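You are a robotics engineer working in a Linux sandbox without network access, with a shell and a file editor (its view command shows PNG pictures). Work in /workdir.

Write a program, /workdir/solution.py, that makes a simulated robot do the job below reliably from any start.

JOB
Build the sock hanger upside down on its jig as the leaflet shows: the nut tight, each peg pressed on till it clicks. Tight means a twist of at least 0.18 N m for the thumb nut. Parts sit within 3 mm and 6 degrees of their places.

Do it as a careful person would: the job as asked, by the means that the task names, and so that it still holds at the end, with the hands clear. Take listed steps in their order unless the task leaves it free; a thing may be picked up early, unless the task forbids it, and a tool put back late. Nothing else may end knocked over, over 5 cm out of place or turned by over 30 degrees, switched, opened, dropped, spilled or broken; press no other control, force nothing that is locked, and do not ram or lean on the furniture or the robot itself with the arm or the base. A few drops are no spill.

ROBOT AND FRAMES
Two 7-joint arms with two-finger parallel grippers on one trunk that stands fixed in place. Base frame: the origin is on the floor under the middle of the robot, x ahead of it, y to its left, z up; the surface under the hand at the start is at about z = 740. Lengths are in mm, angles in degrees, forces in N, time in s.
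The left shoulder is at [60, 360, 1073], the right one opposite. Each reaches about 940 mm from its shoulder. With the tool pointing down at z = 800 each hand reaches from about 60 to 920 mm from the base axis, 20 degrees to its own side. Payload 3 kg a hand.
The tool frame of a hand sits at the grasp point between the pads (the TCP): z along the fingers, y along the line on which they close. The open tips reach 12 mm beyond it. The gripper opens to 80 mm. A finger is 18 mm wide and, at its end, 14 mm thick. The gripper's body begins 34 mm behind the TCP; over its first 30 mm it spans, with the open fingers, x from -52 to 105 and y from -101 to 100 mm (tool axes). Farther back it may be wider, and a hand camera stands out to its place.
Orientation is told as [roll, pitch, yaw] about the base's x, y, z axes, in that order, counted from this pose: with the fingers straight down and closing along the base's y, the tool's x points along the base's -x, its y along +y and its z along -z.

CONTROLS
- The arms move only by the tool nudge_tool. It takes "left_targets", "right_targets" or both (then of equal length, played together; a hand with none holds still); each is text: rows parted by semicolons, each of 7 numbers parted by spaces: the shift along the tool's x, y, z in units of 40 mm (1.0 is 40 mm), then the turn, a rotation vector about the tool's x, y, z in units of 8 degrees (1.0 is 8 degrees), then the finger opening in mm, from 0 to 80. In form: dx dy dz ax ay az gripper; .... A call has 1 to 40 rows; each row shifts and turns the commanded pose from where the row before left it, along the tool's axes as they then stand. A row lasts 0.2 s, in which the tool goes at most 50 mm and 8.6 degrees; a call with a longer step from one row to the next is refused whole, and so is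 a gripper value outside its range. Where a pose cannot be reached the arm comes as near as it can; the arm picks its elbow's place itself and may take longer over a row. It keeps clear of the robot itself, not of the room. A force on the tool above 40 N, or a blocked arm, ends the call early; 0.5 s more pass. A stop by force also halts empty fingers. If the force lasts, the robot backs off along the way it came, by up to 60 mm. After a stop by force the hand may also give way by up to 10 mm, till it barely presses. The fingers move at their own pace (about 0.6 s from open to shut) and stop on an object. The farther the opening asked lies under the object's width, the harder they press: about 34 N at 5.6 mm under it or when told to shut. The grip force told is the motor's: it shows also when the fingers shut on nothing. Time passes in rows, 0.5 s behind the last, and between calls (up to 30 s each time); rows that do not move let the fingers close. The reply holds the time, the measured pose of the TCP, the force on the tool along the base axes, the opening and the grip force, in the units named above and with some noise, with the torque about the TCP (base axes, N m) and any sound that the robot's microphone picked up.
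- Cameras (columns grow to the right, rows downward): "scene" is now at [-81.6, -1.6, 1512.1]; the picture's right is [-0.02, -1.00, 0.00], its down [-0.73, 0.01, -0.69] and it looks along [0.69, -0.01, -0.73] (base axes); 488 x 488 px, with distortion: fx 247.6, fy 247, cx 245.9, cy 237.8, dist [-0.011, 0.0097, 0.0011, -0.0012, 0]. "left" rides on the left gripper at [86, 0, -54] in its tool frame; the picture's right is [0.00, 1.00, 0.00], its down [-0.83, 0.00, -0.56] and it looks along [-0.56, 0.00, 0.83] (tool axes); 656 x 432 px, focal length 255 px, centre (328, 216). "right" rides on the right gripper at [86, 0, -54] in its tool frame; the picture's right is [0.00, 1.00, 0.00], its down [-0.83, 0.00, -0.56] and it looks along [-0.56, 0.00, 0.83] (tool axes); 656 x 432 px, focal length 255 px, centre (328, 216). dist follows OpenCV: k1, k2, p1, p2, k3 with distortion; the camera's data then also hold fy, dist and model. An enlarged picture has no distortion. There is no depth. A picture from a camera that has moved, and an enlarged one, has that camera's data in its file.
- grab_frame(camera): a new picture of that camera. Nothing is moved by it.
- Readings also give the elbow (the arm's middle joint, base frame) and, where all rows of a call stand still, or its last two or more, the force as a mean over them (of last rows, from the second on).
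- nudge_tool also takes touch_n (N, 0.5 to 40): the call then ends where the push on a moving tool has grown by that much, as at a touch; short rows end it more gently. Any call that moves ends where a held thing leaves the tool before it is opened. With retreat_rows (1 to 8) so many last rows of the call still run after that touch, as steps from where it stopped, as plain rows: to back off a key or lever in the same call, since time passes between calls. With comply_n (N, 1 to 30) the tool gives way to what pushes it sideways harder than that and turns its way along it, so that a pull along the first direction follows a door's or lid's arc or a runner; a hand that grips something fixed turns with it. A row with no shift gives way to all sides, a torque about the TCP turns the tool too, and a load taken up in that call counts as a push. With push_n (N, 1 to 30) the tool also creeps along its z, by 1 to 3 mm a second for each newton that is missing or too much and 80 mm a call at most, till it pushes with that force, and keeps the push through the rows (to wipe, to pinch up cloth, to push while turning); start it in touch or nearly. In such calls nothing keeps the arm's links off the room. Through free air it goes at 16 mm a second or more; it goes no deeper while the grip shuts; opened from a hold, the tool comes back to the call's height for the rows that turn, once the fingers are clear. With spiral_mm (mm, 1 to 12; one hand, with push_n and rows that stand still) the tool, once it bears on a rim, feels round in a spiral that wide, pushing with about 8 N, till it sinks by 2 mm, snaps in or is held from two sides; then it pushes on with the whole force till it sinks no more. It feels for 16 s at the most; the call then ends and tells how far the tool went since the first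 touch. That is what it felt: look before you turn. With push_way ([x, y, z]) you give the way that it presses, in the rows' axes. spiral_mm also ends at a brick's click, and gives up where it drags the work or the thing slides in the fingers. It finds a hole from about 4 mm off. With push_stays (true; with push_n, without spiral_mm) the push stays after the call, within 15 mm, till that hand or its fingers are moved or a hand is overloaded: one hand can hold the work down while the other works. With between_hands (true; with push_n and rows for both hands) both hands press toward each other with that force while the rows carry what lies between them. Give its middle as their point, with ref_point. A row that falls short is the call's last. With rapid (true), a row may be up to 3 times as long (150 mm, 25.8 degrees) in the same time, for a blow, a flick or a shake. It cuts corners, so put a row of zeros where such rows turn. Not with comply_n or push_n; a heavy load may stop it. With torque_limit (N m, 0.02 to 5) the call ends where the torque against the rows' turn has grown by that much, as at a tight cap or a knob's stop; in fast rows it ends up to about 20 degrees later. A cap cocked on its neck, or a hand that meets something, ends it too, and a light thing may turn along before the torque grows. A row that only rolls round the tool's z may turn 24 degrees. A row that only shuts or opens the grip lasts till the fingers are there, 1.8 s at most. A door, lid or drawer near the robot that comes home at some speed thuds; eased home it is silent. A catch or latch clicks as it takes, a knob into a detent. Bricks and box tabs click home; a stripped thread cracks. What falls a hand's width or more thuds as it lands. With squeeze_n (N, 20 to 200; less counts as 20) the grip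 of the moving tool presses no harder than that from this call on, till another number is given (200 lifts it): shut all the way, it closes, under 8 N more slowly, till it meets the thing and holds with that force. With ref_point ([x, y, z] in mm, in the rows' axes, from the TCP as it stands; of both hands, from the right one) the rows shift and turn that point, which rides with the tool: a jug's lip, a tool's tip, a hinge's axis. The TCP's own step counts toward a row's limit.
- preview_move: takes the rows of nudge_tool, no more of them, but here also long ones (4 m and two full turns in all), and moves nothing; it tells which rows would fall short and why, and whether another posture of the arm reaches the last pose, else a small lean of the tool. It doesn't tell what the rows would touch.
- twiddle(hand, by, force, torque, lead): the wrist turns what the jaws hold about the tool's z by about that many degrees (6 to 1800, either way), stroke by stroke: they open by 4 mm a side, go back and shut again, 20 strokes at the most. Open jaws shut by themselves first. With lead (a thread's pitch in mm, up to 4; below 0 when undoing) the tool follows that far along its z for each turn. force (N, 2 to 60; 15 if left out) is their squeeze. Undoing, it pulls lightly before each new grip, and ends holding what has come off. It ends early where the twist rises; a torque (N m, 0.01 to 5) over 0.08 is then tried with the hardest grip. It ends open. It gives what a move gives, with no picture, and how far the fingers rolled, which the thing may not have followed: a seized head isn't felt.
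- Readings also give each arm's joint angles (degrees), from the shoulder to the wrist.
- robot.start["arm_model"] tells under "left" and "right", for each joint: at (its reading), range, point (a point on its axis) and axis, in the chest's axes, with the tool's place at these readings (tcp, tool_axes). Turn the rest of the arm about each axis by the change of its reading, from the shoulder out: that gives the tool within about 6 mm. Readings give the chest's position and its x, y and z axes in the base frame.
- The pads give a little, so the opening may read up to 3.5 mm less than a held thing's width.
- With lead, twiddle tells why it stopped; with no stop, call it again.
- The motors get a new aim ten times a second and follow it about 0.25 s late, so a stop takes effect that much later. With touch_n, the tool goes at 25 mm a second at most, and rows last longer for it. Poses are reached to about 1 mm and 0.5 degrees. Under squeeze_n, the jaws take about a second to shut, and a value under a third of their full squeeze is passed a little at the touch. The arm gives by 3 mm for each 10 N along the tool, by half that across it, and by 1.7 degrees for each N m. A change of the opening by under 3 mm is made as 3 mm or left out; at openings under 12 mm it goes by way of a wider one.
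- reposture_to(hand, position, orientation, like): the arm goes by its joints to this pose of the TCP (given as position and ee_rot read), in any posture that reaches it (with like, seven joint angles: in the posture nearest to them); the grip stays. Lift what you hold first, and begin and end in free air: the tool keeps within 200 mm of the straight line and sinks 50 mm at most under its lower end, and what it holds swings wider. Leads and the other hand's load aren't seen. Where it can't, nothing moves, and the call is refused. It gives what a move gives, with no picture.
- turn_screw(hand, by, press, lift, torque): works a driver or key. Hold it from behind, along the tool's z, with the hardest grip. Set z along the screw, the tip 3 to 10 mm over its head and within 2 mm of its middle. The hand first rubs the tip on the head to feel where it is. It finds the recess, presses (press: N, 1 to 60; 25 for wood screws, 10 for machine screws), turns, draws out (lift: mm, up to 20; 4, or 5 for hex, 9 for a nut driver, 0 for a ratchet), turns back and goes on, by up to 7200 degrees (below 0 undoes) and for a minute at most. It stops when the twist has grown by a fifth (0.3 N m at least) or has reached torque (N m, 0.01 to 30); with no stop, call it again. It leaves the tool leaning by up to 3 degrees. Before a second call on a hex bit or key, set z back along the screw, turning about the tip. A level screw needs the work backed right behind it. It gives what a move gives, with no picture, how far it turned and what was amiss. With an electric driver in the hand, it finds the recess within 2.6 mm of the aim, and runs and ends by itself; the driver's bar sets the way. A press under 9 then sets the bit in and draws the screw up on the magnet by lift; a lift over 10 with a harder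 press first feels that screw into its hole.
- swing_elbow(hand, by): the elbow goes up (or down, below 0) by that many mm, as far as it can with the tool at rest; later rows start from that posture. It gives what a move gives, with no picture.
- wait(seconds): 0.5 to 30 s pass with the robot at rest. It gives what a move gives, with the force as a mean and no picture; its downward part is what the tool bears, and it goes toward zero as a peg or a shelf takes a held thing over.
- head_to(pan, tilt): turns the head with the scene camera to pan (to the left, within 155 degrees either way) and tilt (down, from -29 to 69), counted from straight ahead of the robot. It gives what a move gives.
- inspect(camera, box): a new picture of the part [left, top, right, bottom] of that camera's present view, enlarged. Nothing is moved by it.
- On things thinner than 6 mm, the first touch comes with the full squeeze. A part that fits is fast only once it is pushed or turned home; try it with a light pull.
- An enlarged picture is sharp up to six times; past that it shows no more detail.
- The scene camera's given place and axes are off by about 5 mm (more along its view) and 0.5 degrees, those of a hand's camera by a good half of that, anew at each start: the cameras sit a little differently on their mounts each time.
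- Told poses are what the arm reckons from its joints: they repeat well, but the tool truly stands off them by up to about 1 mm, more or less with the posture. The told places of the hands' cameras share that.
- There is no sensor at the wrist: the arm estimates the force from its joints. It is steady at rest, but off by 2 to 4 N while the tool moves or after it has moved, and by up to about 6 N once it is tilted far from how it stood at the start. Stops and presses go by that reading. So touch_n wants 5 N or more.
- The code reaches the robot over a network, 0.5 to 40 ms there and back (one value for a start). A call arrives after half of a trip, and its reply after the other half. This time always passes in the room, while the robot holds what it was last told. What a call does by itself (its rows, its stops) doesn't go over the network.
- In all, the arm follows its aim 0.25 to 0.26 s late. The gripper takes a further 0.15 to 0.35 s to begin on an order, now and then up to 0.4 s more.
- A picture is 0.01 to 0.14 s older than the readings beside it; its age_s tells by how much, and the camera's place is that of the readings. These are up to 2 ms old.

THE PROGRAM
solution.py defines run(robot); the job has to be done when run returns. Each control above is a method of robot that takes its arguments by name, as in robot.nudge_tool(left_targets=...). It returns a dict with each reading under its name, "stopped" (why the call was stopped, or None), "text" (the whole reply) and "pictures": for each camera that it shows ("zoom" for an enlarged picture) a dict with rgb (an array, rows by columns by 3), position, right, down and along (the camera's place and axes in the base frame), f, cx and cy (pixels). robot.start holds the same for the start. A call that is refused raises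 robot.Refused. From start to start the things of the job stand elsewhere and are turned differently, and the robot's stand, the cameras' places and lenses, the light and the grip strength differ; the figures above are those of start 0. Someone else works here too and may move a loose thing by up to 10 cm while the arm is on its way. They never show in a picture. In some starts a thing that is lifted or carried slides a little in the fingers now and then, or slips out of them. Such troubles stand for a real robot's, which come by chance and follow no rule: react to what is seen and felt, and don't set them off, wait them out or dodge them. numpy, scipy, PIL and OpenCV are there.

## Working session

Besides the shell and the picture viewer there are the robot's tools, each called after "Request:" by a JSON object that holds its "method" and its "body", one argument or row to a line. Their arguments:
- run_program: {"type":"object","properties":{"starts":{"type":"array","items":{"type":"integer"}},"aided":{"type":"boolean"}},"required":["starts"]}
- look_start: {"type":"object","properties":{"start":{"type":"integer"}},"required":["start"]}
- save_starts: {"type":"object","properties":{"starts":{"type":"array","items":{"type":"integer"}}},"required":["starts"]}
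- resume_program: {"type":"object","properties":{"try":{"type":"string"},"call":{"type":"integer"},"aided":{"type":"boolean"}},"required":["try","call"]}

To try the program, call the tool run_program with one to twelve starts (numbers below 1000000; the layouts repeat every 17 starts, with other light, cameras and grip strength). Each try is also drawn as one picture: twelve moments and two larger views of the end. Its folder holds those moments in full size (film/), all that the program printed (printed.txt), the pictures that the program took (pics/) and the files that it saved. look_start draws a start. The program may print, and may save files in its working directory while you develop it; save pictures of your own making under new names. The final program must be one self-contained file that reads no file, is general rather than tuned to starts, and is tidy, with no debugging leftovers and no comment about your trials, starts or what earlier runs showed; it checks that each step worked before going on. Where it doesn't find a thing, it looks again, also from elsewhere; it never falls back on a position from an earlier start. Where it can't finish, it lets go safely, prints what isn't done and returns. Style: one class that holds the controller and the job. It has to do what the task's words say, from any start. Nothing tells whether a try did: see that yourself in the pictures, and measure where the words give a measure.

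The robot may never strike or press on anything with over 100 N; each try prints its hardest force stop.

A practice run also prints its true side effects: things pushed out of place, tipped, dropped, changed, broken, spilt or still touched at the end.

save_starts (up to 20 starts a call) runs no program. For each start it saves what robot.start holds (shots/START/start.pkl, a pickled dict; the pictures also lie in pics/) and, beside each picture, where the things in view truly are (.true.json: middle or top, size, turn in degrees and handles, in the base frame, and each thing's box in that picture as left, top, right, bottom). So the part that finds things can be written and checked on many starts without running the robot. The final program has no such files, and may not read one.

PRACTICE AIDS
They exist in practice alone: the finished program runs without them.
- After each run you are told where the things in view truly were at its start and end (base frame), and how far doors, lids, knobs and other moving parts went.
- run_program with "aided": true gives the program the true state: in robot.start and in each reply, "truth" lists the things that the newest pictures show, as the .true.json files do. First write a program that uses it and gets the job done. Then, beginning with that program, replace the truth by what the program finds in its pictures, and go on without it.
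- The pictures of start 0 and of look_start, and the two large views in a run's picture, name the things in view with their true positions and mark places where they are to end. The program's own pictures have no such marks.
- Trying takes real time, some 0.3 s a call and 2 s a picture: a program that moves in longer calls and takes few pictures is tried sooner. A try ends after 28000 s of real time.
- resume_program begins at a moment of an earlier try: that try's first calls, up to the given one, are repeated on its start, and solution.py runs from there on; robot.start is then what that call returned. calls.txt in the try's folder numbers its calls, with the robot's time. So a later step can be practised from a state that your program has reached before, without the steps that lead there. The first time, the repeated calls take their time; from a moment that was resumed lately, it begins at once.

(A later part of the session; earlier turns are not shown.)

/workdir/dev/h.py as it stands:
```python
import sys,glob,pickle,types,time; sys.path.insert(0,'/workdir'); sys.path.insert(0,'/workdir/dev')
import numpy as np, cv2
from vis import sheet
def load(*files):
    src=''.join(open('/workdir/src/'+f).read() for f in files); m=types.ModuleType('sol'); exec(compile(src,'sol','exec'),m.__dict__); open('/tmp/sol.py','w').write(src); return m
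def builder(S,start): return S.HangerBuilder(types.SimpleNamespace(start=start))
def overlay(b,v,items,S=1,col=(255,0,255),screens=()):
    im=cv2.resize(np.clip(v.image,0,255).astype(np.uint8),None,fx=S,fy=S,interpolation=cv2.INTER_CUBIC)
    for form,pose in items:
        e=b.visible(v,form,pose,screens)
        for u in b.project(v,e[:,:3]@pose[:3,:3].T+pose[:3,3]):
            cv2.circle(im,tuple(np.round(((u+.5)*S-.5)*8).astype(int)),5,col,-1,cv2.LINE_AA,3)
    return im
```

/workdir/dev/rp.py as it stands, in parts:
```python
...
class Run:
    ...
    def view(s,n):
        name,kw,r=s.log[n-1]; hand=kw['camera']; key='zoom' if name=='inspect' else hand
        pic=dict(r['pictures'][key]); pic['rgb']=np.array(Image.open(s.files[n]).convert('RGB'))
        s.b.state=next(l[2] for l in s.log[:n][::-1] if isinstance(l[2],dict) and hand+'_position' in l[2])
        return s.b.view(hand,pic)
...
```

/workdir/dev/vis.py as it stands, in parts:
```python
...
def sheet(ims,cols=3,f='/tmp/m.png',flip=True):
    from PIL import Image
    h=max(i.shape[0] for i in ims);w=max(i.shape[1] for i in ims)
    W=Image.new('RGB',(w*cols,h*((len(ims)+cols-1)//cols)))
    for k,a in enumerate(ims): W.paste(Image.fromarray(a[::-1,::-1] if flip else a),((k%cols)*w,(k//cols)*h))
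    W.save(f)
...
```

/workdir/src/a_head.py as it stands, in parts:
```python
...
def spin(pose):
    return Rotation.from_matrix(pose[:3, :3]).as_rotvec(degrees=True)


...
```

Request:
{"method": "run_program", "body": {
  "starts": [0,9,13]
}}

```text
start 0: the program ran to its end; ended at 983 s after 529 calls; force stops 0; side effects: hanger blue1 is still touched; picture: runs/018_start0/film.png
truly, at the start (base frame, mm): hanger arm middle [607.0, 252.0, 749.0], turned -80.0 degrees; hanger arm middle [699.0, 127.0, 749.0], turned -76.0 degrees; hanger arm middle [746.0, 263.0, 749.0], turned -90.0 degrees; hanger arm middle [803.0, 126.0, 749.0], turned -82.0 degrees; clamp disc middle [881.0, 286.0, 746.0], turned -101.0 degrees; yellow hanger peg middle [765.0, -262.0, 779.0], turned -117.0 degrees; blue hanger peg middle [777.0, -335.0, 779.0], turned -117.0 degrees; yellow hanger peg middle [724.0, -342.0, 779.0], turned -117.0 degrees; blue hanger peg middle [805.0, -282.0, 779.0], turned -117.0 degrees; yellow hanger peg middle [750.0, -389.0, 779.0], turned -117.0 degrees; blue hanger peg middle [752.0, -288.0, 779.0], turned -117.0 degrees; yellow hanger peg middle [791.0, -308.0, 779.0], turned -117.0 degrees; blue hanger peg middle [711.0, -369.0, 779.0], turned -117.0 degrees; thumb nut middle [895.0, 129.0, 746.0], turned -77.0 degrees; red hanger peg middle [738.0, -315.0, 779.0], turned -117.0 degrees; hanger hub middle [775.0, -20.0, 806.0], turned -90.0 degrees
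truly, at the end (base frame, mm): hanger arm middle [780.0, -87.0, 825.0], turned -84.0 degrees; hanger arm middle [774.0, 52.0, 825.0], turned 92.0 degrees; hanger arm middle [844.0, -17.0, 825.0], turned 2.0 degrees; hanger arm middle [706.0, -17.0, 825.0], turned 180.0 degrees; clamp disc middle [774.0, -18.0, 832.0], turned -139.0 degrees; yellow hanger peg middle [781.0, -91.0, 855.0], turned -83.0 degrees; blue hanger peg middle [773.0, 101.0, 855.0], turned -88.0 degrees; yellow hanger peg middle [849.0, -16.0, 855.0], turned 2.0 degrees; blue hanger peg middle [811.0, -138.0, 884.0], turned -90.0 degrees; yellow hanger peg middle [774.0, 57.0, 855.0], turned 91.0 degrees; blue hanger peg middle [642.0, -151.0, 769.0], turned 1.0 degrees; yellow hanger peg middle [702.0, -17.0, 855.0], turned -180.0 degrees; blue hanger peg middle [893.0, -15.0, 855.0], turned -178.0 degrees; thumb nut middle [775.0, -18.0, 844.0], turned -95.0 degrees; red hanger peg middle [775.0, -18.0, 881.0], turned -88.0 degrees; hanger hub middle [775.0, -18.0, 806.0], turned -90.0 degrees
Trouble: the yellow peg did not go home
Trouble: the blue peg did not go home
Trouble: something lies where the blue peg was to be set down
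Trouble: something lies where the blue peg was to be set down
Trouble: something lies where the blue peg was to be set down
Trouble: the arm on the jig could not be measured
Traceback (most recent call last):
  File "solution.py", line 1158, in run
    try: b.build()
         ~~~~~~~^^
  File "solution.py", line 1094, in build
    self.attempt(self.fit_part, kind, arm, at(x, 0, 10.5))
    ~~~~~~~~~~~~^^^^^^^^^^^^^^^^^^^^^^^^^^^^^^^^^^^^^^^^^^
  File "solution.py", line 1045, in attempt
    raise RuntimeError(reason)
RuntimeError: the arm on the jig could not be measured

start 9: the program ran to its end; ended at 1230 s after 689 calls; force stops 1, the hardest at 40 N; side effects: hanger blue0 is still touched; picture: runs/018_start9/film.png
truly, at the start (base frame, mm): hanger arm middle [600.0, 192.0, 749.0], turned -97.0 degrees; hanger arm middle [662.0, 140.0, 749.0], turned -81.0 degrees; hanger arm middle [736.0, 208.0, 749.0], turned -100.0 degrees; hanger arm middle [794.0, 291.0, 749.0], turned -103.0 degrees; clamp disc middle [927.0, 295.0, 746.0], turned -119.0 degrees; yellow hanger peg middle [674.0, -240.0, 779.0], turned -118.0 degrees; blue hanger peg middle [684.0, -313.0, 779.0], turned -118.0 degrees; yellow hanger peg middle [631.0, -319.0, 779.0], turned -118.0 degrees; blue hanger peg middle [712.0, -260.0, 779.0], turned -118.0 degrees; yellow hanger peg middle [656.0, -366.0, 779.0], turned -118.0 degrees; blue hanger peg middle [660.0, -266.0, 779.0], turned -118.0 degrees; yellow hanger peg middle [698.0, -287.0, 779.0], turned -118.0 degrees; blue hanger peg middle [617.0, -346.0, 779.0], turned -118.0 degrees; thumb nut middle [833.0, 92.0, 746.0], turned -60.0 degrees; red hanger peg middle [645.0, -293.0, 779.0], turned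 -118.0 degrees; hanger hub middle [775.0, -20.0, 806.0], turned -90.0 degrees
truly, at the end (base frame, mm): hanger arm middle [706.0, -35.0, 825.0], turned -177.0 degrees; hanger arm middle [779.0, -100.0, 825.0], turned -86.0 degrees; hanger arm middle [772.0, 37.0, 825.0], turned 93.0 degrees; hanger arm middle [844.0, -27.0, 825.0], turned 4.0 degrees; clamp disc middle [776.0, -32.0, 832.0], turned -147.0 degrees; yellow hanger peg middle [772.0, 42.0, 855.0], turned 93.0 degrees; blue hanger peg middle [816.0, -144.0, 884.0], turned -87.0 degrees; yellow hanger peg middle [849.0, -27.0, 855.0], turned 2.0 degrees; blue hanger peg middle [770.0, 86.0, 855.0], turned 92.0 degrees; yellow hanger peg middle [702.0, -35.0, 856.0], turned -177.0 degrees; blue hanger peg middle [687.0, -109.0, 769.0], turned -134.0 degrees; yellow hanger peg middle [779.0, -105.0, 855.0], turned -86.0 degrees; blue hanger peg middle [893.0, -24.0, 855.0], turned -175.0 degrees; thumb nut middle [775.0, -32.0, 844.0], turned -98.0 degrees; red hanger peg middle [775.0, -32.0, 881.0], turned -88.0 degrees; hanger hub middle [775.0, -32.0, 806.0], turned -88.0 degrees
Trouble: the arm is not where it was seen
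Trouble: the arm did not go home
Trouble: the blue peg did not go home
Trouble: the blue peg did not go home
Trouble: the blue peg did not go home
Trouble: something lies where the blue peg was to be set down
Trouble: the blue peg did not go home
Traceback (most recent call last):
  File "solution.py", line 1158, in run
    try: b.build()
         ~~~~~~~^^
  File "solution.py", line 1094, in build
    self.attempt(self.fit_part, kind, arm, at(x, 0, 10.5))
    ~~~~~~~~~~~~^^^^^^^^^^^^^^^^^^^^^^^^^^^^^^^^^^^^^^^^^^
  File "solution.py", line 1045, in attempt
    raise RuntimeError(reason)
RuntimeError: the blue peg did not go home

start 13: the program ran to its end; ended at 441 s after 302 calls; force stops 0; side effects: hanger arm3 is still touched; picture: runs/018_start13/film.png
truly, at the start (base frame, mm): hanger arm middle [645.0, 238.0, 749.0], turned -102.0 degrees; hanger arm middle [699.0, 213.0, 749.0], turned -96.0 degrees; hanger arm middle [753.0, 147.0, 749.0], turned -106.0 degrees; hanger arm middle [821.0, 160.0, 749.0], turned -94.0 degrees; clamp disc middle [837.0, 295.0, 746.0], turned -54.0 degrees; yellow hanger peg middle [702.0, -198.0, 779.0], turned -94.0 degrees; blue hanger peg middle [743.0, -261.0, 779.0], turned -94.0 degrees; yellow hanger peg middle [697.0, -288.0, 779.0], turned -94.0 degrees; blue hanger peg middle [746.0, -201.0, 779.0], turned -94.0 degrees; yellow hanger peg middle [739.0, -321.0, 779.0], turned -94.0 degrees; blue hanger peg middle [700.0, -228.0, 779.0], turned -94.0 degrees; yellow hanger peg middle [744.0, -231.0, 779.0], turned -94.0 degrees; blue hanger peg middle [695.0, -318.0, 779.0], turned -94.0 degrees; thumb nut middle [879.0, 76.0, 746.0], turned -101.0 degrees; red hanger peg middle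 [699.0, -258.0, 779.0], turned -94.0 degrees; hanger hub middle [775.0, -20.0, 806.0], turned -90.0 degrees
truly, at the end (base frame, mm): hanger arm middle [776.0, -93.0, 825.0], turned -89.0 degrees; hanger arm middle [844.0, -22.0, 825.0], turned 2.0 degrees; hanger arm middle [774.0, 46.0, 825.0], turned 91.0 degrees; hanger arm middle [682.0, -23.0, 856.0], turned -180.0 degrees; clamp disc middle [837.0, 295.0, 746.0], turned -54.0 degrees; yellow hanger peg middle [702.0, -198.0, 779.0], turned -94.0 degrees; blue hanger peg middle [743.0, -261.0, 779.0], turned -94.0 degrees; yellow hanger peg middle [697.0, -288.0, 779.0], turned -94.0 degrees; yellow hanger peg middle [739.0, -321.0, 779.0], turned -94.0 degrees; blue hanger peg middle [700.0, -228.0, 779.0], turned -94.0 degrees; yellow hanger peg middle [744.0, -231.0, 779.0], turned -94.0 degrees; blue hanger peg middle [695.0, -318.0, 779.0], turned -94.0 degrees; thumb nut middle [879.0, 76.0, 746.0], turned -101.0 degrees; red hanger peg middle [699.0, -258.0, 779.0], turned -94.0 degrees; hanger hub middle [775.0, -24.0, 806.0], turned -90.0 degrees; peg board middle [721.0, -259.0, 749.0], turned -94.0 degrees
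Trouble: the arm did not go home
Trouble: the arm did not go home
Trouble: the arm did not go home
Trouble: the arm did not go home
Trouble: the arm did not go home
Traceback (most recent call last):
  File "solution.py", line 1158, in run
    try: b.build()
         ~~~~~~~^^
  File "solution.py", line 1087, in build
    self.attempt(self.fit_part, 'arm', hub, turn('z', angle) @ at(69))
    ~~~~~~~~~~~~^^^^^^^^^^^^^^^^^^^^^^^^^^^^^^^^^^^^^^^^^^^^^^^^^^^^^^
  File "solution.py", line 1045, in attempt
    raise RuntimeError(reason)
RuntimeError: the arm did not go home
```

```bash
cd /workdir/runs; grep -v '  move\|survey\|measure' 018_start13/trace.txt | cut -c1-110 | sed -n 3,44p; echo; grep -c . 018_start9/trace.txt; grep -n 'DRAG\|!! [pi]' 018_start9/trace.txt 018_start0/trace.txt | cut -c1-140
```

```text
[23] PLAN arm left cost 8.2 [697.0, 213.0, 740.0] -> [844.0, -20.0, 816.0] grasp [-22.0, 0.0, 16.0] lean 20 op
[30]  picked [0.3, 1.1, 0.1][0.0, 0.1, -0.2] 0.88
[35]  hold [-0.1, -0.1, -0.2][0.1, 0.5, 0.2] 0.92
[36]  locate hub [774.7, -20.9, 816.5][0.0, 0.0, 0.0]
[40]  lower -0.2
[46]  locate hub [774.5, -20.7, 816.8][0.0, 0.1, 0.3]
[47] PLAN arm right cost 7.1 [643.0, 238.0, 740.0] -> [775.0, -90.0, 817.0] grasp [16.0, 0.0, 16.0] lean 12 op
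[57]  picked [-0.5, 1.6, 0.3][-0.0, 0.1, -0.2] 0.93
[61]  hold [-0.4, 0.1, -0.1][0.6, 0.1, -0.1] 0.93
[62]  locate hub [775.1, -20.1, 816.5][0.0, 0.1, 0.2]
[65]  lower -0.5
[71]  locate hub [775.3, -21.1, 816.4][0.1, 0.1, 0.6]
[72] PLAN arm left cost 3.5 [752.0, 146.0, 740.0] -> [774.0, 48.0, 817.0] grasp [-22.0, 0.0, 14.0] lean 0 open
[81]  picked [0.1, 1.2, 0.2][-0.0, 0.1, -0.2] 0.90
[85]  hold [-0.0, 0.0, 0.0][0.6, 0.7, 0.0] 0.84
[86]  locate hub [774.4, -21.3, 816.7][0.0, 0.1, 0.2]
[89]  lower -0.1
[95]  locate hub [774.5, -21.1, 816.8][0.1, 0.1, 0.4]
[96] PLAN arm left cost 2.6 [819.0, 160.0, 740.0] -> [706.0, -22.0, 817.0] grasp [-22.0, 0.0, 14.0] lean 0 ope
[104]  picked [0.8, 1.5, 0.2][0.0, -0.2, -0.1] 0.95
[108]  hold [0.7, 0.0, -0.0][-0.4, -0.7, -0.2] 0.86
[109]  locate hub [774.7, -21.9, 816.1][0.1, 0.2, 0.4]
[113]  lower 8.0
[115]  hold [-0.1, 0.1, -0.3][0.6, 0.8, -0.0] 0.89
[116]  locate hub [774.8, -21.8, 816.1][0.1, 0.2, 0.7]
[120]  lower 8.0
[122]  hold [-0.1, -0.1, -0.3][-0.4, 1.0, -0.0] 0.88
[123]  locate hub [775.0, -21.9, 815.9][0.2, 0.3, 0.9]
[127]  lower 8.3
[132]  hold [-0.1, 0.0, -0.5][0.4, 1.3, -0.1] 0.84
[135]  lower 0.0
[139] PLAN arm left cost 2.6 [645.0, -150.0, 740.0] -> [706.0, -23.0, 816.0] grasp [-22.0, 0.0, 14.0] lean 0 o
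[147]  picked [0.6, -1.5, 0.3][-0.0, -0.3, -0.6] 0.87
[151]  hold [0.5, -0.0, -0.2][-0.6, -0.6, -0.1] 0.88
[152]  locate hub [775.1, -21.9, 816.0][0.1, 0.3, 0.8]
[156]  lower 7.5
[158]  hold [-0.0, -0.0, -0.0][-0.1, 0.0, -0.1] 0.87
[159]  locate hub [775.1, -22.1, 816.0][0.1, 0.3, 0.6]
[163]  lower 7.1
[165]  hold [-0.1, 0.1, -0.4][0.7, 1.3, -0.1] 0.88
[166]  locate hub [775.1, -22.3, 815.9][0.2, 0.3, 0.9]
[170]  lower 7.0

765
018_start9/trace.txt:84:[89] !! pick the arm is not where it was seen
018_start9/trace.txt:231:[216] DRAG left [787.2, 106.0, 763.8][86.3, -102.9, 42.1] [ 0. 70.  0.] 4.1
018_start9/trace.txt:274:[274] DRAG left [839.5, 134.8, 764.8][0.0, 170.0, -0.0] [ 0. 70.  0.] 4.2
```

```bash
cd /workdir/dev; head -8 ../runs/018_start13/trace.txt | grep cal; grep -A12 '^\[108\]  hold' ../runs/018_start13/trace.txt | cut -c1-120; python3 - <<'E'
from rp import *
R=Run('018_start13'); S=R.S; b=R.b
b0=builder(S,R.start)
for h in S.HANDS:
    e=np.linalg.inv(b0.mount[h])@b.mount[h]; print(h,e[:3,3].round(1),S.spin(e).round(2))
ims=[]
for n in (108,109):
    v=R.view(n); k,p0,p1,sh=R.fits[n][-1]; ims.append(overlay(b,v,[(b.shapes[k if k!='group' else 'hub'],p1)],screens=v.fingers))
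sheet(ims,cols=2)
E
```

```text
[6] cal left [0.1, -0.0, -0.2][0.0, -0.0, 0.0] 1.00
[8] cal right [0.1, -0.0, -0.2][0.0, 0.0, 0.1] 0.97
[108]  hold [0.7, 0.0, -0.0][-0.4, -0.7, -0.2] 0.86
[109]  measure [0.2, -0.8, -0.6][0.0, 0.1, -0.1] 0.75
[109]  locate hub [774.7, -21.9, 816.1][0.1, 0.2, 0.4]
[110]   move l 178.9 [730.3, -21.7, 853.7] [0.5, 0.3, -0.2]   F [1.1, 1.0, -0.1] w 14.8  q [8, 62, 37, 63, -36, 64, -136
[111]   move l 180.3 [729.5, -22.2, 842.4] [-0.3, -0.2, -0.5]   F [1.3, 1.3, 1.2] w 14.8  q [8, 64, 36, 62, -36, 64, -13
[112]   move l 181.7 [730.0, -22.4, 839.8] [0.2, -0.4, 10.4] 6 STOP F [0.9, 1.1, 2.4] w 14.8  q [8, 64, 36, 63, -36, 63,
[113]   move l 183.2 [730.5, -22.8, 838.9] [0.7, -0.8, 9.5] 9 STOP F [0.3, 1.4, 2.3] w 14.8  q [8, 64, 36, 63, -36, 63, 
[113]  lower 8.0
[114]   move l 185.5 [703.3, -21.7, 862.1] [-0.8, -0.1, -0.1]   F [0.5, 1.2, -0.4] w 14.8  q [6, 57, 37, 72, -35, 63, -1
[115]  hold [-0.1, 0.1, -0.3][0.6, 0.8, -0.0] 0.89
[116]  measure [0.1, 0.1, -0.0][0.1, 0.1, 0.3] 0.76
[116]  locate hub [774.8, -21.8, 816.1][0.1, 0.2, 0.7]
[117]   move l 186.9 [730.1, -22.5, 854.2] [0.0, -0.3, 0.3]   F [1.8, 0.4, 2.0] w 14.8  q [9, 63, 36, 61, -35, 66, -136]
left [1.3 2.1 2.2] [-0.09  0.12  0.1 ]
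right [-0.8  0.3 -2.7] [-0.05 -0.09 -0.12]
```

View /tmp/m.png

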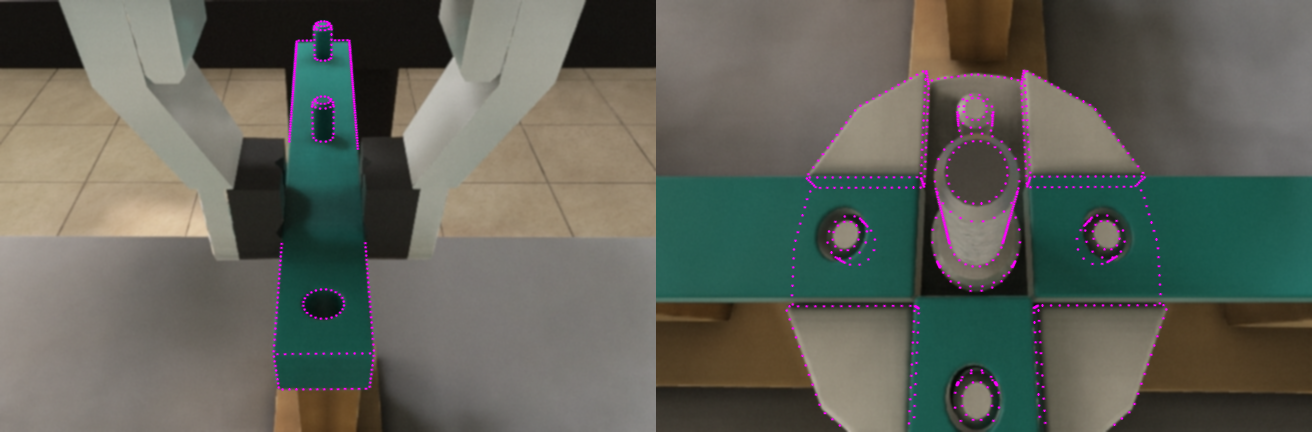

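```bash
cd /workdir/runs; for s in 0 9; do awk '/PLAN nut/{f=1} f' 018_start$s/trace.txt | grep 'PLAN\|hold\|locate\|lower\|press\|!! [pi]' | sed 's/\[[-0-9., ]*\] -> //; s/grasp //; s/\.0//g; s/, / /g; s/cost.*\] \[/[/; s/ open.*//' | cut -d' ' -f2- | awk '/^PLAN/{printf "\n"} {gsub(/locate [a-z]* /,"L"); gsub(/ hold /,"H"); printf "%s |", $0}' | cut -c1-420 | head -14; echo; done
```

```text
PLAN nut left [0 0 16] lean 33 |H[0.1 -0 0.6][0.2 1.4 0.7] 0.86 | L[775.4 -21.9 815.2][0.1 -0.1 1.3] | lower 1.1 | L[775.3 -22.3 815.3][0.2 -0 1.4] | L[775.1 -22.9 815.5][-0 -0 0.4] | lower -2 | L[774.7 -20.9 816.3][0 -0.1 0.3] | lower -1.8 | L[774.8 -21.4 816.5][-0 -0.2 0.6] |
PLAN red right [0 0 57] lean 0 |H[0.5 0 1][-0.4 1 -0.8] 0.83 | L[775 -21.4 816.6][0.1 -0.1 0.8] | lower 6.6 | press True [1.4 0 0.2] | L[774.3 -21.3 816.8][0.1 -0.1 0.7] |
PLAN yellow right [0 0 57] lean 19 |H[-0.7 0.8 1.4][1.1 -0.4 -0.2] 0.72 | L[843.8 -18.9 816.5][0.1 -0.1 2.7] | lower 7.4 | press True [1.9 0.7 -0.3] | L[843.7 -18.3 816.3][0.1 -0.1 2.6] |
PLAN yellow right [0 0 57] lean 15 |H[2.3 -0.1 2][-0.3 0.3 0.3] 0.81 | L[772.6 48.8 816.7][-0 -0.2 92.6] | lower 8.5 | press True [1.3 0 2.6] | L[772.6 47.4 816.7][-0 -0.1 92.5] |
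PLAN yellow right [0 0 57] lean 0 |H[2.2 0.4 2.8][0.2 2.1 -0.2] 0.84 | L[776 -90.4 816][0.2 -0 -88.6] | lower 10.5 | press False [4.4 6.6 5.1] |H[-0.3 1.9 0.7][2 -0.4 1] 0.44 | L[777.2 -91.7 815.4][0.2 -0 -87.6] | lower 1 | press False [1.7 0.2 0.9] |H[-0.1 -1.2 1.3][-1.1 -0.6 -0.4] 0.48 | L[777.4 -92.9 815.1][0.3 -0 -87.3] | lower 8.1 | press True [0.6 -0.3 2.7] | L[776.8 -91.6 814.9][0.3 -0 -87.5] |
PLAN yellow right [0 0 57] lean 0 |H[-2.2 -0.1 2.6][-0.3 -2 -0.3] 0.90 | L[706.3 -25.2 816][0.3 0.2 -178.1] | lower 10.4 | press False [7.8 0.9 7.1] |H[-3.6 -0.2 1.1][-0.3 3.6 0.1] 0.88 | L[706.5 -24.1 815.5][0.3 0.2 -178.7] | lower 10.6 | press False [-0.3 -0.3 10.6] |H[-0.2 0 0.2][-0 -0.2 0] 0.86 | L[706.6 -24.2 815.2][0.3 0.2 -178.8] | lower 10.9 | press False [0.4 0.1 10.9] |H[0.2 0.1 -0.3][0.1 0.4 -0.2] 0.86 | l
PLAN yellow right [0 0 52] lean 0 |H[-7.7 -0.1 3][0.1 4.6 0] 0.81 | L[706.5 -24.1 815][0.4 0.1 -178.7] | lower 8.5 | press True [0.6 0.7 2] | L[706.1 -23 814.7][0.4 0.1 -179] |
PLAN blue right [0 0 52] lean 40 |H[0.5 0.4 1.2][0.1 0.4 -0.1] 0.78 | L[843.8 -21.4 816][0.1 -0 2.4] | lower 7.2 | press True [1.4 1 0.4] | L[843.6 -21.7 816][0.1 -0 2.2] |
PLAN blue right [0 0 52] lean 33 |H[-0.8 -0.4 1.4][-0.3 -0.1 -0.1] 0.88 | L[772.9 46 816.5][-0 -0.1 92.7] | lower 6.4 | press True [1 0.3 0.2] | L[773.2 45.4 816.4][-0 -0 92.4] |
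PLAN blue right [0 0 52] lean 0 |H[0.2 -1.7 1.6][-1.8 0.5 -0.8] 0.31 | L[775.3 -91.4 815.2][0.2 0.1 -89.1] | lower 5.8 | press False [0.7 0.8 1.5] |H[-0.3 -1.2 0.5][-0.6 -0.5 -0.5] 0.38 | L[777 -90.4 815.5][0.2 0.1 -89.6] | lower 5 | press False [2.2 3 4.7] |H[2.8 -1.6 2.6][0.2 -0.3 -2.7] 0.49 | L[776.6 -90.1 815.6][0.2 0.1 -89.8] | lower 10 | press False [1.9 2.5 8.5] |H[-1.2 1.6 1.4][1.5 -1.1 4.2] 0.18 | lower 12.1
PLAN blue right [0 0 52] lean 0 |H[-0.7 -2.2 1.6][-2.1 -0.7 -0.3] 0.30 |


PLAN nut left [0 0 15] lean 10 | lower 4.3 |
PLAN nut left [0 0 15] lean 10 | lower 2.3 |
PLAN nut left [0 0 15] lean 10 |H[0.6 0 0.8][0 -0 -0.3] 0.71 | L[773.8 -20.9 816.9][-0 0.2 -0.2] | lower -0.3 | L[774.2 -21.5 817.2][-0 0.1 -0.7] | L[773.8 -20.2 817.5][-0 0.1 -0.6] | lower -0.7 | L[774.1 -20 817.2][-0 0.1 0.4] |
PLAN red right [0 0 57] lean 0 |H[-0.5 0.3 1.3][0.4 -0.5 0.8] 0.85 | L[775.2 -20.7 817.3][-0 -0 0.8] | lower 6.6 | press True [0.6 0.8 -0.5] | L[775.1 -20.6 817.5][0 -0 0.6] |
PLAN yellow right [0 0 57] lean 19 |H[-0.7 0.6 1.6][0.8 -0.1 0.2] 0.75 | L[843.4 -18.1 817.5][0 -0 0] | lower 5.9 | press True [1.4 0.9 -0.3] | L[843.4 -18 817.2][-0 0 2.3] |
PLAN yellow right [0 0 57] lean 15 |H[0.7 -0.4 1.1][-0.9 0.1 0.5] 0.73 | L[773.9 49.7 817.5][0 -0 90.9] | lower 5.4 | press True [1.3 0.2 -0.6] | L[774.3 49.6 817.5][0 -0 90.3] |
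PLAN yellow right [0 0 57] lean 0 |H[-2.4 0.4 3.1][0.4 -1.7 -1] 0.80 | L[775.1 -88.8 816.8][0.1 0 -89.1] | lower 8.5 | press True [1.5 -0 2.5] | L[775.9 -88.5 816.3][0.1 0 -88.9] |
PLAN yellow right [0 0 57] lean 0 |H[2 -0.8 3.1][-0.9 2 -0.7] 0.76 | L[705.4 -20.3 816.8][0.1 0.1 -179.3] | lower 10.1 | press True [1.7 -0.4 2.5] | L[705 -21.4 816.6][0.1 0.1 -178.7] |
PLAN blue right [0 0 52] lean 40 |H[-0.4 -0.3 1.2][-0.7 0.7 -0.6] 0.73 | L[843.2 -18.1 817][-0 0 3] | lower 6.1 | press True [0.7 0.9 -0.1] | L[843.3 -17.5 816.9][-0 0 2.7] |
PLAN blue right [0 0 52] lean 33 |H[-1.1 0.2 2.7][0.5 -0.2 1.2] 0.87 | L[773.6 49.2 817.2][0 0.1 91.6] | lower 7.5 | press True [1.6 0.1 1.1] | L[773.4 48.4 817.2][0 0.1 91.2] |
PLAN blue right [0 0 52] lean 0 |H[0.5 -1.6 0.5][-1.4 0.3 -0.6] 0.33 | L[776.3 -89.6 816.2][0 0.1 -88.7] | lower 1.3 | press False [3 -0.2 1.3] |H[0.1 2.1 1.2][2.4 -0.9 -0] 0.50 | L[776.6 -91.1 815.9][-0 0.2 -88.2] | lower 10.1 | press False [2.6 0.3 10] |H[0.2 2 1.7][2.3 -0.8 0] 0.49 | L[777.6 -90.5 815.7][-0 0.2 -87.5] | lower 10.3 | press False [2.5 0.4 10.1] |H[1.3 0.2 0.2][0.2 -1.7 -0.5] 0.82 | lower 2.6 |
PLAN blue right [0 0 52] lean 0 |H[0.9 -1.7 2][-1.6 1.2 -0.4] 0.39 | L[777.8 -89.8 815.7][-0.1 0.3 -87.3] | lower 1.9 | press False [1.7 -0.2 1.8] |H[-0.4 -0.1 0.2][-0.1 0.5 -0.8] 0.74 | L[776.6 -91.4 815.6][-0.1 0.4 -88.3] | lower 2.3 | press False [2.9 0.2 2] |H[-0.7 -0.2 0.1][-0.2 0.5 -0.1] 0.77 | L[777.2 -93.5 815.5][-0 0.4 -87.6] | lower 10.5 | press False [0.6 -0 10.5] |H[-4.2 0.4 0.1][0.3 4.2 0.1] 0.79 | lower
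PLAN blue right [0 0 52] lean 0 |H[0.8 -1.6 1.3][-1.4 0.3 -1] 0.38 | L[777.8 -93.4 815.4][0 0.3 -87.4] | lower 2.2 | press False [3.1 -0 2.1] |H[-0.4 -0.4 0.3][-0.4 0.8 -0.3] 0.73 | L[777.6 -94.7 815.2][0.1 0.4 -87.3] | lower 2.7 | press False [2.3 0.6 2.7] |H[0.1 0 0.1][0 -0 0.1] 0.73 | L[778.3 -96.4 815][0.2 0.3 -86.9] | lower 3.1 | press False [1.6 0.4 2.9] |H[-2.7 0.2 2.4][0 -0.4 0.3] 0.73 | lower 4.6 |H[4.5 0.2 
```

```bash
cd /workdir/dev; python3 - <<'E'
from rp import *
import re
R=Run('018_start0'); S=R.S; b=R.b
T=open(R.dir+'/trace.txt').read().split('\n'); ns=[]; want=False
for l in T:
    if 'PLAN' in l: want=any(k in l for k in('yellow','blue'))
    if ' hold ' in l and want: ns.append(int(l[1:l.index(']')])); want=False
print(ns); ims=[]
for n in (ns[2],ns[5],ns[7]):
    v=R.view(n); k,p0,p1,sh=R.fits[n][0]; ims.append(overlay(b,v,[(b.shapes[k],p0)],S=2,screens=v.fingers)[100:780,440:870])
sheet(ims,cols=3)
E
```

```text
[252, 276, 300, 340, 383, 408, 433, 457, 528]
```

View /tmp/m.png

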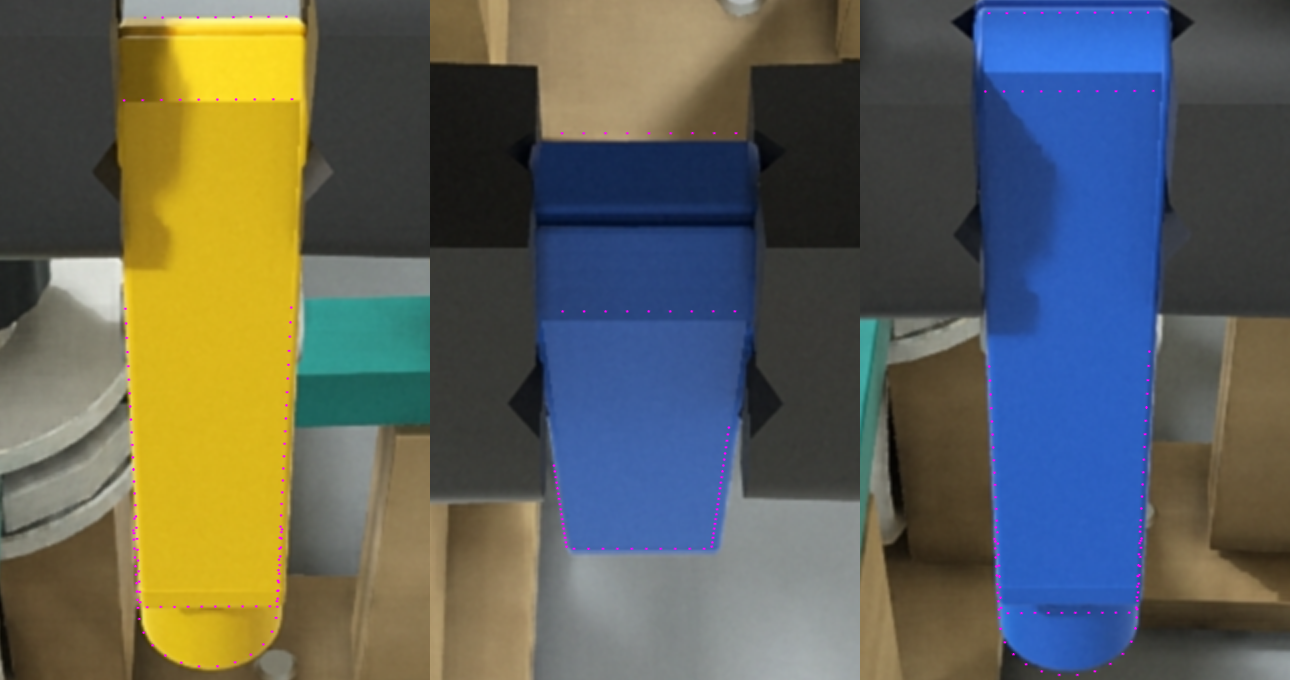

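```bash
cd /workdir/dev; grep -A14 '^\[457\]  hold' ../runs/018_start0/trace.txt | cut -c1-112; for s in 0 9 13; do grep -B1 'PLAN [ad]' ../runs/018_start$s/trace.txt | grep measure | head -4| cut -c1-60 | tr '\n' ' '; echo; done; python3 - <<'E'
from rp import *
R=Run('018_start0'); S=R.S; b=R.b; ims=[]
ns=[n for n in sorted(R.files) if 457<n<470][:3]
for n in (ns[0],ns[2]):
    v=R.view(n); k,p0,p1,sh=R.fits[n][-1]; ims.append(overlay(b,v,[(b.shapes['arm'],p1)],screens=v.fingers))
sheet(ims,cols=2)
E
```

```text
[457]  hold [0.2, -1.7, 1.6][-1.8, 0.5, -0.8] 0.31
[458]  measure [-0.3, -1.5, 0.3][-0.1, 0.0, -1.6] 0.88
[458]  locate arm [775.3, -91.4, 815.2][0.2, 0.1, -89.1]
[459]   move r 871.5 [776.2, -133.5, 898.8] [0.3, 0.1, 0.6]   F [0.8, -0.3, 3.0] w 12.0  q [11, 50, 13, 68, -20,
[460]   move r 872.8 [775.5, -133.7, 886.6] [-0.4, -0.1, -0.6]   F [-0.3, 2.1, 2.7] w 12.0  q [11, 51, 12, 68, -
[461]   move r 874.2 [776.3, -133.7, 882.5] [0.4, -0.1, 7.3] 6 STOP F [1.0, -0.3, 3.0] w 12.0  q [11, 52, 12, 68
[461]  lower 5.8
[462]   move r 877.9 [777.1, -133.1, 878.3] [1.2, 0.5, 31.6] 26 STOP F [0.5, -0.1, 3.7] w 12.0  q [11, 52, 12, 6
[463]   move r 881.4 [776.6, -132.8, 878.2] [0.7, 0.8, 31.5] 35 STOP F [1.2, -0.4, 5.5] w 12.0  q [11, 52, 12, 6
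[463]  press False [0.7, 0.8, 1.5]
[464]   move r 883.9 [805.8, -138.3, 905.3] [-8.0, 1.2, -1.6]   F [-27.5, -3.8, 5.6] w 13.3  q [8, 59, 16, 52, -
[465]  hold [-0.3, -1.2, 0.5][-0.6, -0.5, -0.5] 0.38
[466]  measure [-0.9, 1.7, 0.2][-0.0, -0.0, -0.5] 0.37
[466]  locate arm [777.0, -90.4, 815.5][0.2, 0.1, -89.6]
[467]   move r 885.4 [786.3, -134.3, 899.2] [8.9, -4.0, 3.3]   F [-2.2, -5.3, 8.3] w 11.8  q [13, 48, 10, 73, -2
[51]  measure [-0.0, -0.4, -0.7][0.1, -0.0, -0.0] 0.92 [76]  measure [0.2, -0.2, 0.0][0.1, 0.0, -0.1] 0.87 [101]  measure [0.1, -0.1, -0.2][-0.6, -0.0, -0.4] 0.95 [132]  measure [0.2, -0.0, 0.1][-0.8, -0.3, 0.3] 0.92 
[51]  measure [-0.6, -0.5, -0.5][-0.0, 0.3, -0.1] 0.93 [83]  measure [-0.4, -1.0, -1.0][1.2, 0.7, -0.9] 0.92 [119]  measure [-0.5, 0.0, -0.9][-0.0, 0.6, 0.0] 0.95 [193]  measure [-0.2, 2.2, -0.1][0.3, -0.1, 2.5] 0.97 
[47]  measure [-0.4, -0.3, -0.8][-0.1, 0.4, -0.4] 0.93 [72]  measure [-0.5, -0.8, -1.7][1.3, 0.8, -0.5] 0.93 [96]  measure [-0.8, -0.5, -1.1][-0.8, 0.6, -0.2] 0.89 
```

View /tmp/m.png

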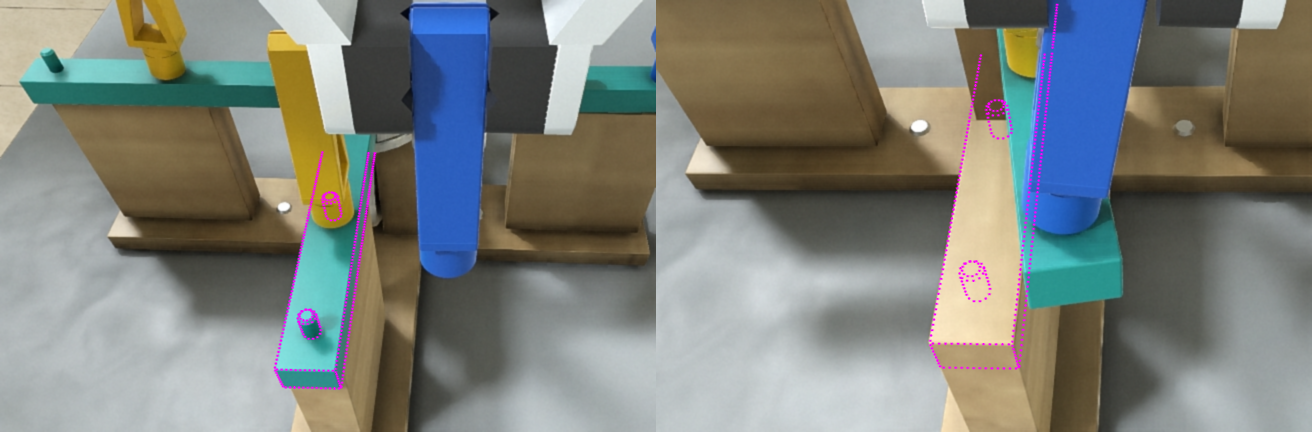

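```bash
cd /workdir/dev; python3 - <<'E'
import pickle,re,collections
for s in (0,9,13):
    L=pickle.load(open(f'/workdir/runs/018_start{s}/log.pkl','rb'))['log']
    print(s,[(n,r['heard']) for n,(a,k,r) in enumerate(L,1) if isinstance(r,dict) and 'heard' in r])
    print(collections.Counter(k for a,kw,r in L if isinstance(r,dict) for k in r if not k.startswith(('left_','right_','chest','head ')) and k not in('t','text','pictures','stopped')))
E
grep -n 'press False' ../runs/018_start9/trace.txt | head -1; grep -B7 -A3 -m1 'press False' ../runs/018_start9/trace.txt | cut -c1-108; grep -B4 -m1 'press False' ../runs/018_start0/trace.txt | cut -c1-108
```

```text
0 [(233, 'snap'), (257, 'snap'), (281, 'snap'), (321, 'snap'), (388, 'snap'), (413, 'snap'), (438, 'snap'), (472, 'snap'), (481, 'pop')]
Counter({"right joints allow a turn about the tool's z of": 298, "left joints allow a turn about the tool's z of": 103, '3.32 times; it has an f, cx and cy of its own': 17, 'stopped in row 3 (right hand)': 12, '3.33 times; it has an f, cx and cy of its own': 10, 'heard': 9, '4.55 times; it has an f, cx and cy of its own': 8, 'stopped in row 4 (right hand)': 8, '3.35 times; it has an f, cx and cy of its own': 6, 'fingers rolled': 6, 'strokes': 6, 'taken': 4, '4.52 times; it has an f, cx and cy of its own': 4, 'stopped in row 18 (right hand)': 3, 'stopped in row 12 (right hand)': 3, 'stopped in row 16 (right hand)': 3, '2.26 times; it has an f, cx and cy of its own': 3, '3.48 times; it has an f, cx and cy of its own': 2, '3.14 times; it has an f, cx and cy of its own': 2, '1.89 times; it has an f, cx and cy of its own': 2, '2.08 times; it has an f, cx and cy of its own': 2, 'stopped in row 5 (left hand)': 2, '2.89 times; it has an f, cx and cy of its own': 2, '3.60 times; it has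 an f, cx and cy of its own': 2, '2.94 times; it has an f, cx and cy of its own': 2, 'stopped in row 17 (right hand)': 2, '3.81 times; it has an f, cx and cy of its own': 2, '2.33 times; it has an f, cx and cy of its own': 2, '2.92 times; it has an f, cx and cy of its own': 2, 'stopped in row 13 (right hand)': 2, '2.30 times; it has an f, cx and cy of its own': 2, 'stopped in row 14 (right hand)': 2, '2.34 times; it has an f, cx and cy of its own': 2, '2.61 times; it has an f, cx and cy of its own': 2, 'stopped in row 5 (right hand)': 2, 'stopped in row 15 (right hand)': 2, '3.02 times; it has an f, cx and cy of its own': 2, '4.15 times; it has an f, cx and cy of its own': 1, '1.72 times; it has an f, cx and cy of its own': 1, '1.27 times; it has an f, cx and cy of its own': 1, 'stopped in row 6 (left hand)': 1, '1.57 times; it has an f, cx and cy of its own': 1, '1.78 times; it has an f, cx and cy of its own': 1, '1.76 times; it has an f, cx and cy of its own': 1, '3.15 times; it has an f, cx and cy of its own': 1, '1.55 times; it has an f, cx and cy of its own': 1, '2.13 times; it has an f, cx and cy of its own': 1, '1.74 times; it has an f, cx and cy of its own': 1, '2.14 times; it has an f, cx and cy of its own': 1, '2.79 times; it has an f, cx and cy of its own': 1, 'stopped in row 4 (left hand)': 1, '1.90 times; it has an f, cx and cy of its own': 1, '2.84 times; it has an f, cx and cy of its own': 1, '2.83 times; it has an f, cx and cy of its own': 1, '1.44 times; it has an f, cx and cy of its own': 1, '3.53 times; it has an f, cx and cy of its own': 1, '3.51 times; it has an f, cx and cy of its own': 1, '3.66 times; it has an f, cx and cy of its own': 1, '3.62 times; it has an f, cx and cy of its own': 1, '3.12 times; it has an f, cx and cy of its own': 1, '3.30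 times; it has an f, cx and cy of its own': 1, '3.76 times; it has an f, cx and cy of its own': 1, 'stopped in row 6 (right hand)': 1, '2.40 times; it has an f, cx and cy of its own': 1, 'stopped in row 20 (right hand)': 1, '2.39 times; it has an f, cx and cy of its own': 1, '2.27 times; it has an f, cx and cy of its own': 1, '2.32 times; it has an f, cx and cy of its own': 1, 'stopped in row 22 (right hand)': 1, '2.45 times; it has an f, cx and cy of its own': 1, '2.25 times; it has an f, cx and cy of its own': 1, '3.84 times; it has an f, cx and cy of its own': 1, '2.78 times; it has an f, cx and cy of its own': 1, '2.82 times; it has an f, cx and cy of its own': 1, '2.23 times; it has an f, cx and cy of its own': 1, '2.60 times; it has an f, cx and cy of its own': 1, '2.37 times; it has an f, cx and cy of its own': 1, '2.80 times; it has an f, cx and cy of its own': 1, '2.29 times; it has an f, cx and cy of its own': 1, '3.06 times; it has an f, cx and cy of its own': 1, '3.09 times; it has an f, cx and cy of its own': 1, '3.20 times; it has an f, cx and cy of its own': 1, '3.18 times; it has an f, cx and cy of its own': 1, '2.77 times; it has an f, cx and cy of its own': 1})
9 [(347, 'snap'), (381, 'snap'), (405, 'snap'), (429, 'snap'), (453, 'snap'), (478, 'snap'), (502, 'snap')]
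Counter({"right joints allow a turn about the tool's z of": 336, "left joints allow a turn about the tool's z of": 180, 'stops so far': 89, '3.32 times; it has an f, cx and cy of its own': 27, 'taken': 16, '3.33 times; it has an f, cx and cy of its own': 13, '3.35 times; it has an f, cx and cy of its own': 12, 'stopped in row 5 (right hand)': 9, 'heard': 7, 'stopped in row 17 (right hand)': 7, 'stopped in row 4 (left hand)': 6, 'stopped in row 3 (right hand)': 6, 'stopped in row 12 (right hand)': 6, 'stopped in row 16 (right hand)': 6, '4.52 times; it has an f, cx and cy of its own': 5, '4.55 times; it has an f, cx and cy of its own': 5, '2.25 times; it has an f, cx and cy of its own': 5, 'stopped in row 4 (right hand)': 4, '1.85 times; it has an f, cx and cy of its own': 4, 'fingers rolled': 4, 'strokes': 4, '2.29 times; it has an f, cx and cy of its own': 4, 'stopped in row 2 (right hand)': 4, '2.62 times; it has an f, cx and cy of its own': 4, '2.63 times; it has an f, cx and cy of its own': 4, 'stopped in row 3 (left hand)': 3, 'stopped in row 5 (left hand)': 3, 'stopped in row 18 (right hand)': 3, '2.79 times; it has an f, cx and cy of its own': 3, '2.27 times; it has an f, cx and cy of its own': 3, 'stopped in row 11 (right hand)': 3, '2.39 times; it has an f, cx and cy of its own': 2, '2.40 times; it has an f, cx and cy of its own': 2, '2.14 times; it has an f, cx and cy of its own': 2, '3.69 times; it has an f, cx and cy of its own': 2, '3.77 times; it has an f, cx and cy of its own': 2, '2.31 times; it has an f, cx and cy of its own': 2, '2.33 times; it has an f, cx and cy of its own': 2, '2.65 times; it has an f, cx and cy of its own': 2, '2.26 times; it has an f, cx and cy of its own': 2, '4.11 times; it has an f, cx and cy of its own': 1, '1.70 times; it has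 an f, cx and cy of its own': 1, '1.24 times; it has an f, cx and cy of its own': 1, '3.43 times; it has an f, cx and cy of its own': 1, '3.47 times; it has an f, cx and cy of its own': 1, '1.59 times; it has an f, cx and cy of its own': 1, '1.44 times; it has an f, cx and cy of its own': 1, '1.27 times; it has an f, cx and cy of its own': 1, '3.17 times; it has an f, cx and cy of its own': 1, '1.28 times; it has an f, cx and cy of its own': 1, '3.22 times; it has an f, cx and cy of its own': 1, '4.28 times; it has an f, cx and cy of its own': 1, '1.53 times; it has an f, cx and cy of its own': 1, '1.58 times; it has an f, cx and cy of its own': 1, '1.60 times; it has an f, cx and cy of its own': 1, '1.26 times; it has an f, cx and cy of its own': 1, '3.00 times; it has an f, cx and cy of its own': 1, '3.86 times; it has an f, cx and cy of its own': 1, '1.55 times; it has an f, cx and cy of its own': 1, '2.09 times; it has an f, cx and cy of its own': 1, '1.86 times; it has an f, cx and cy of its own': 1, '2.10 times; it has an f, cx and cy of its own': 1, '1.84 times; it has an f, cx and cy of its own': 1, '2.12 times; it has an f, cx and cy of its own': 1, '1.71 times; it has an f, cx and cy of its own': 1, '2.61 times; it has an f, cx and cy of its own': 1, '3.66 times; it has an f, cx and cy of its own': 1, '3.45 times; it has an f, cx and cy of its own': 1, '3.42 times; it has an f, cx and cy of its own': 1, '3.12 times; it has an f, cx and cy of its own': 1, '2.95 times; it has an f, cx and cy of its own': 1, 'stopped in row 6 (right hand)': 1, '3.81 times; it has an f, cx and cy of its own': 1, '2.34 times; it has an f, cx and cy of its own': 1, '3.30 times; it has an f, cx and cy of its own': 1, '2.90 times; it has an f, cx and cy of its own': 1, '3.75 times; it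 has an f, cx and cy of its own': 1, '2.94 times; it has an f, cx and cy of its own': 1, '3.76 times; it has an f, cx and cy of its own': 1, 'stopped in row 15 (right hand)': 1, '2.24 times; it has an f, cx and cy of its own': 1, '2.60 times; it has an f, cx and cy of its own': 1, '4.50 times; it has an f, cx and cy of its own': 1, '2.80 times; it has an f, cx and cy of its own': 1, '2.28 times; it has an f, cx and cy of its own': 1, 'stopped in row 13 (right hand)': 1, '2.67 times; it has an f, cx and cy of its own': 1, '2.77 times; it has an f, cx and cy of its own': 1, '2.56 times; it has an f, cx and cy of its own': 1})
13 []
Counter({"left joints allow a turn about the tool's z of": 210, "right joints allow a turn about the tool's z of": 25, 'stopped in row 5 (left hand)': 16, '1.78 times; it has an f, cx and cy of its own': 10, 'stopped in row 3 (left hand)': 7, 'stopped in row 4 (left hand)': 6, '4.55 times; it has an f, cx and cy of its own': 3, '3.32 times; it has an f, cx and cy of its own': 3, '3.33 times; it has an f, cx and cy of its own': 3, '1.82 times; it has an f, cx and cy of its own': 3, '2.20 times; it has an f, cx and cy of its own': 3, '2.06 times; it has an f, cx and cy of its own': 3, '1.79 times; it has an f, cx and cy of its own': 3, 'taken': 2, '1.21 times; it has an f, cx and cy of its own': 2, 'stopped in row 6 (left hand)': 2, '1.84 times; it has an f, cx and cy of its own': 2, '2.05 times; it has an f, cx and cy of its own': 2, '2.19 times; it has an f, cx and cy of its own': 2, '2.22 times; it has an f, cx and cy of its own': 2, '2.24 times; it has an f, cx and cy of its own': 2, '2.40 times; it has an f, cx and cy of its own': 2, '4.52 times; it has an f, cx and cy of its own': 1, '4.18 times; it has an f, cx and cy of its own': 1, '1.67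 times; it has an f, cx and cy of its own': 1, '3.40 times; it has an f, cx and cy of its own': 1, '3.43 times; it has an f, cx and cy of its own': 1, '1.58 times; it has an f, cx and cy of its own': 1, '2.18 times; it has an f, cx and cy of its own': 1, '2.25 times; it has an f, cx and cy of its own': 1, '3.51 times; it has an f, cx and cy of its own': 1, '3.53 times; it has an f, cx and cy of its own': 1, '1.52 times; it has an f, cx and cy of its own': 1, '2.98 times; it has an f, cx and cy of its own': 1, '3.82 times; it has an f, cx and cy of its own': 1, '1.54 times; it has an f, cx and cy of its own': 1, '2.16 times; it has an f, cx and cy of its own': 1, '2.21 times; it has an f, cx and cy of its own': 1, '1.87 times; it has an f, cx and cy of its own': 1, '2.27 times; it has an f, cx and cy of its own': 1, '1.80 times; it has an f, cx and cy of its own': 1, '2.41 times; it has an f, cx and cy of its own': 1})
563:[527]  press False [3.0, -0.2, 1.3]
[522]  locate arm [776.3, -89.6, 816.2][0.0, 0.1, -88.7]
[523]   move r 966.6 [777.1, -134.4, 900.0] [-0.2, 0.8, 0.8]   F [1.6, 1.6, 2.5] w 11.5  q [8, 47, 13, 74, -
[524]   move r 967.9 [777.5, -135.3, 887.7] [0.2, -0.1, -0.5]   F [2.5, 1.4, 3.5] w 11.5  q [8, 48, 13, 74, 
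[525]   move r 969.5 [777.7, -135.6, 879.0] [0.4, -0.4, 2.8] 6  F [-1.5, 1.2, 6.2] w 11.5  q [8, 49, 12, 74,
[525]  lower 1.3
[526]   move r 972.3 [779.1, -135.5, 879.0] [1.8, -0.3, 31.3] 26 STOP F [2.5, 1.7, 4.6] w 11.5  q [8, 50, 12
[527]   move r 976.0 [780.3, -135.4, 879.0] [3.0, -0.2, 31.3] 35 STOP F [0.5, 0.0, 4.9] w 11.5  q [8, 50, 13
[527]  press False [3.0, -0.2, 1.3]
[528]   move r 978.5 [811.9, -137.4, 907.7] [0.1, -0.7, -1.0]   F [0.3, 2.7, 0.6] w 11.5  q [11, 57, 10, 55,
[529]  hold [0.1, 2.1, 1.2][2.4, -0.9, -0.0] 0.50
[530]  measure [1.5, 0.3, -0.3][-0.1, 0.0, 0.5] 0.90
[304]   move r 641.6 [776.7, -91.1, 890.8] [0.9, 0.0, 12.0] 6 STOP F [-0.4, 1.1, 2.7] w 11.6  q [12, 54, 14,
[304]  lower 10.5
[305]   move r 644.8 [778.9, -87.6, 890.2] [3.1, 3.5, 39.9] 26 STOP F [-0.5, -0.9, 5.9] w 11.6  q [12, 54, 1
[306]   move r 649.6 [780.2, -84.5, 885.4] [4.4, 6.6, 35.1] 35 STOP F [-1.2, -0.5, 6.2] w 11.6  q [13, 54, 1
[306]  press False [4.4, 6.6, 5.1]
```

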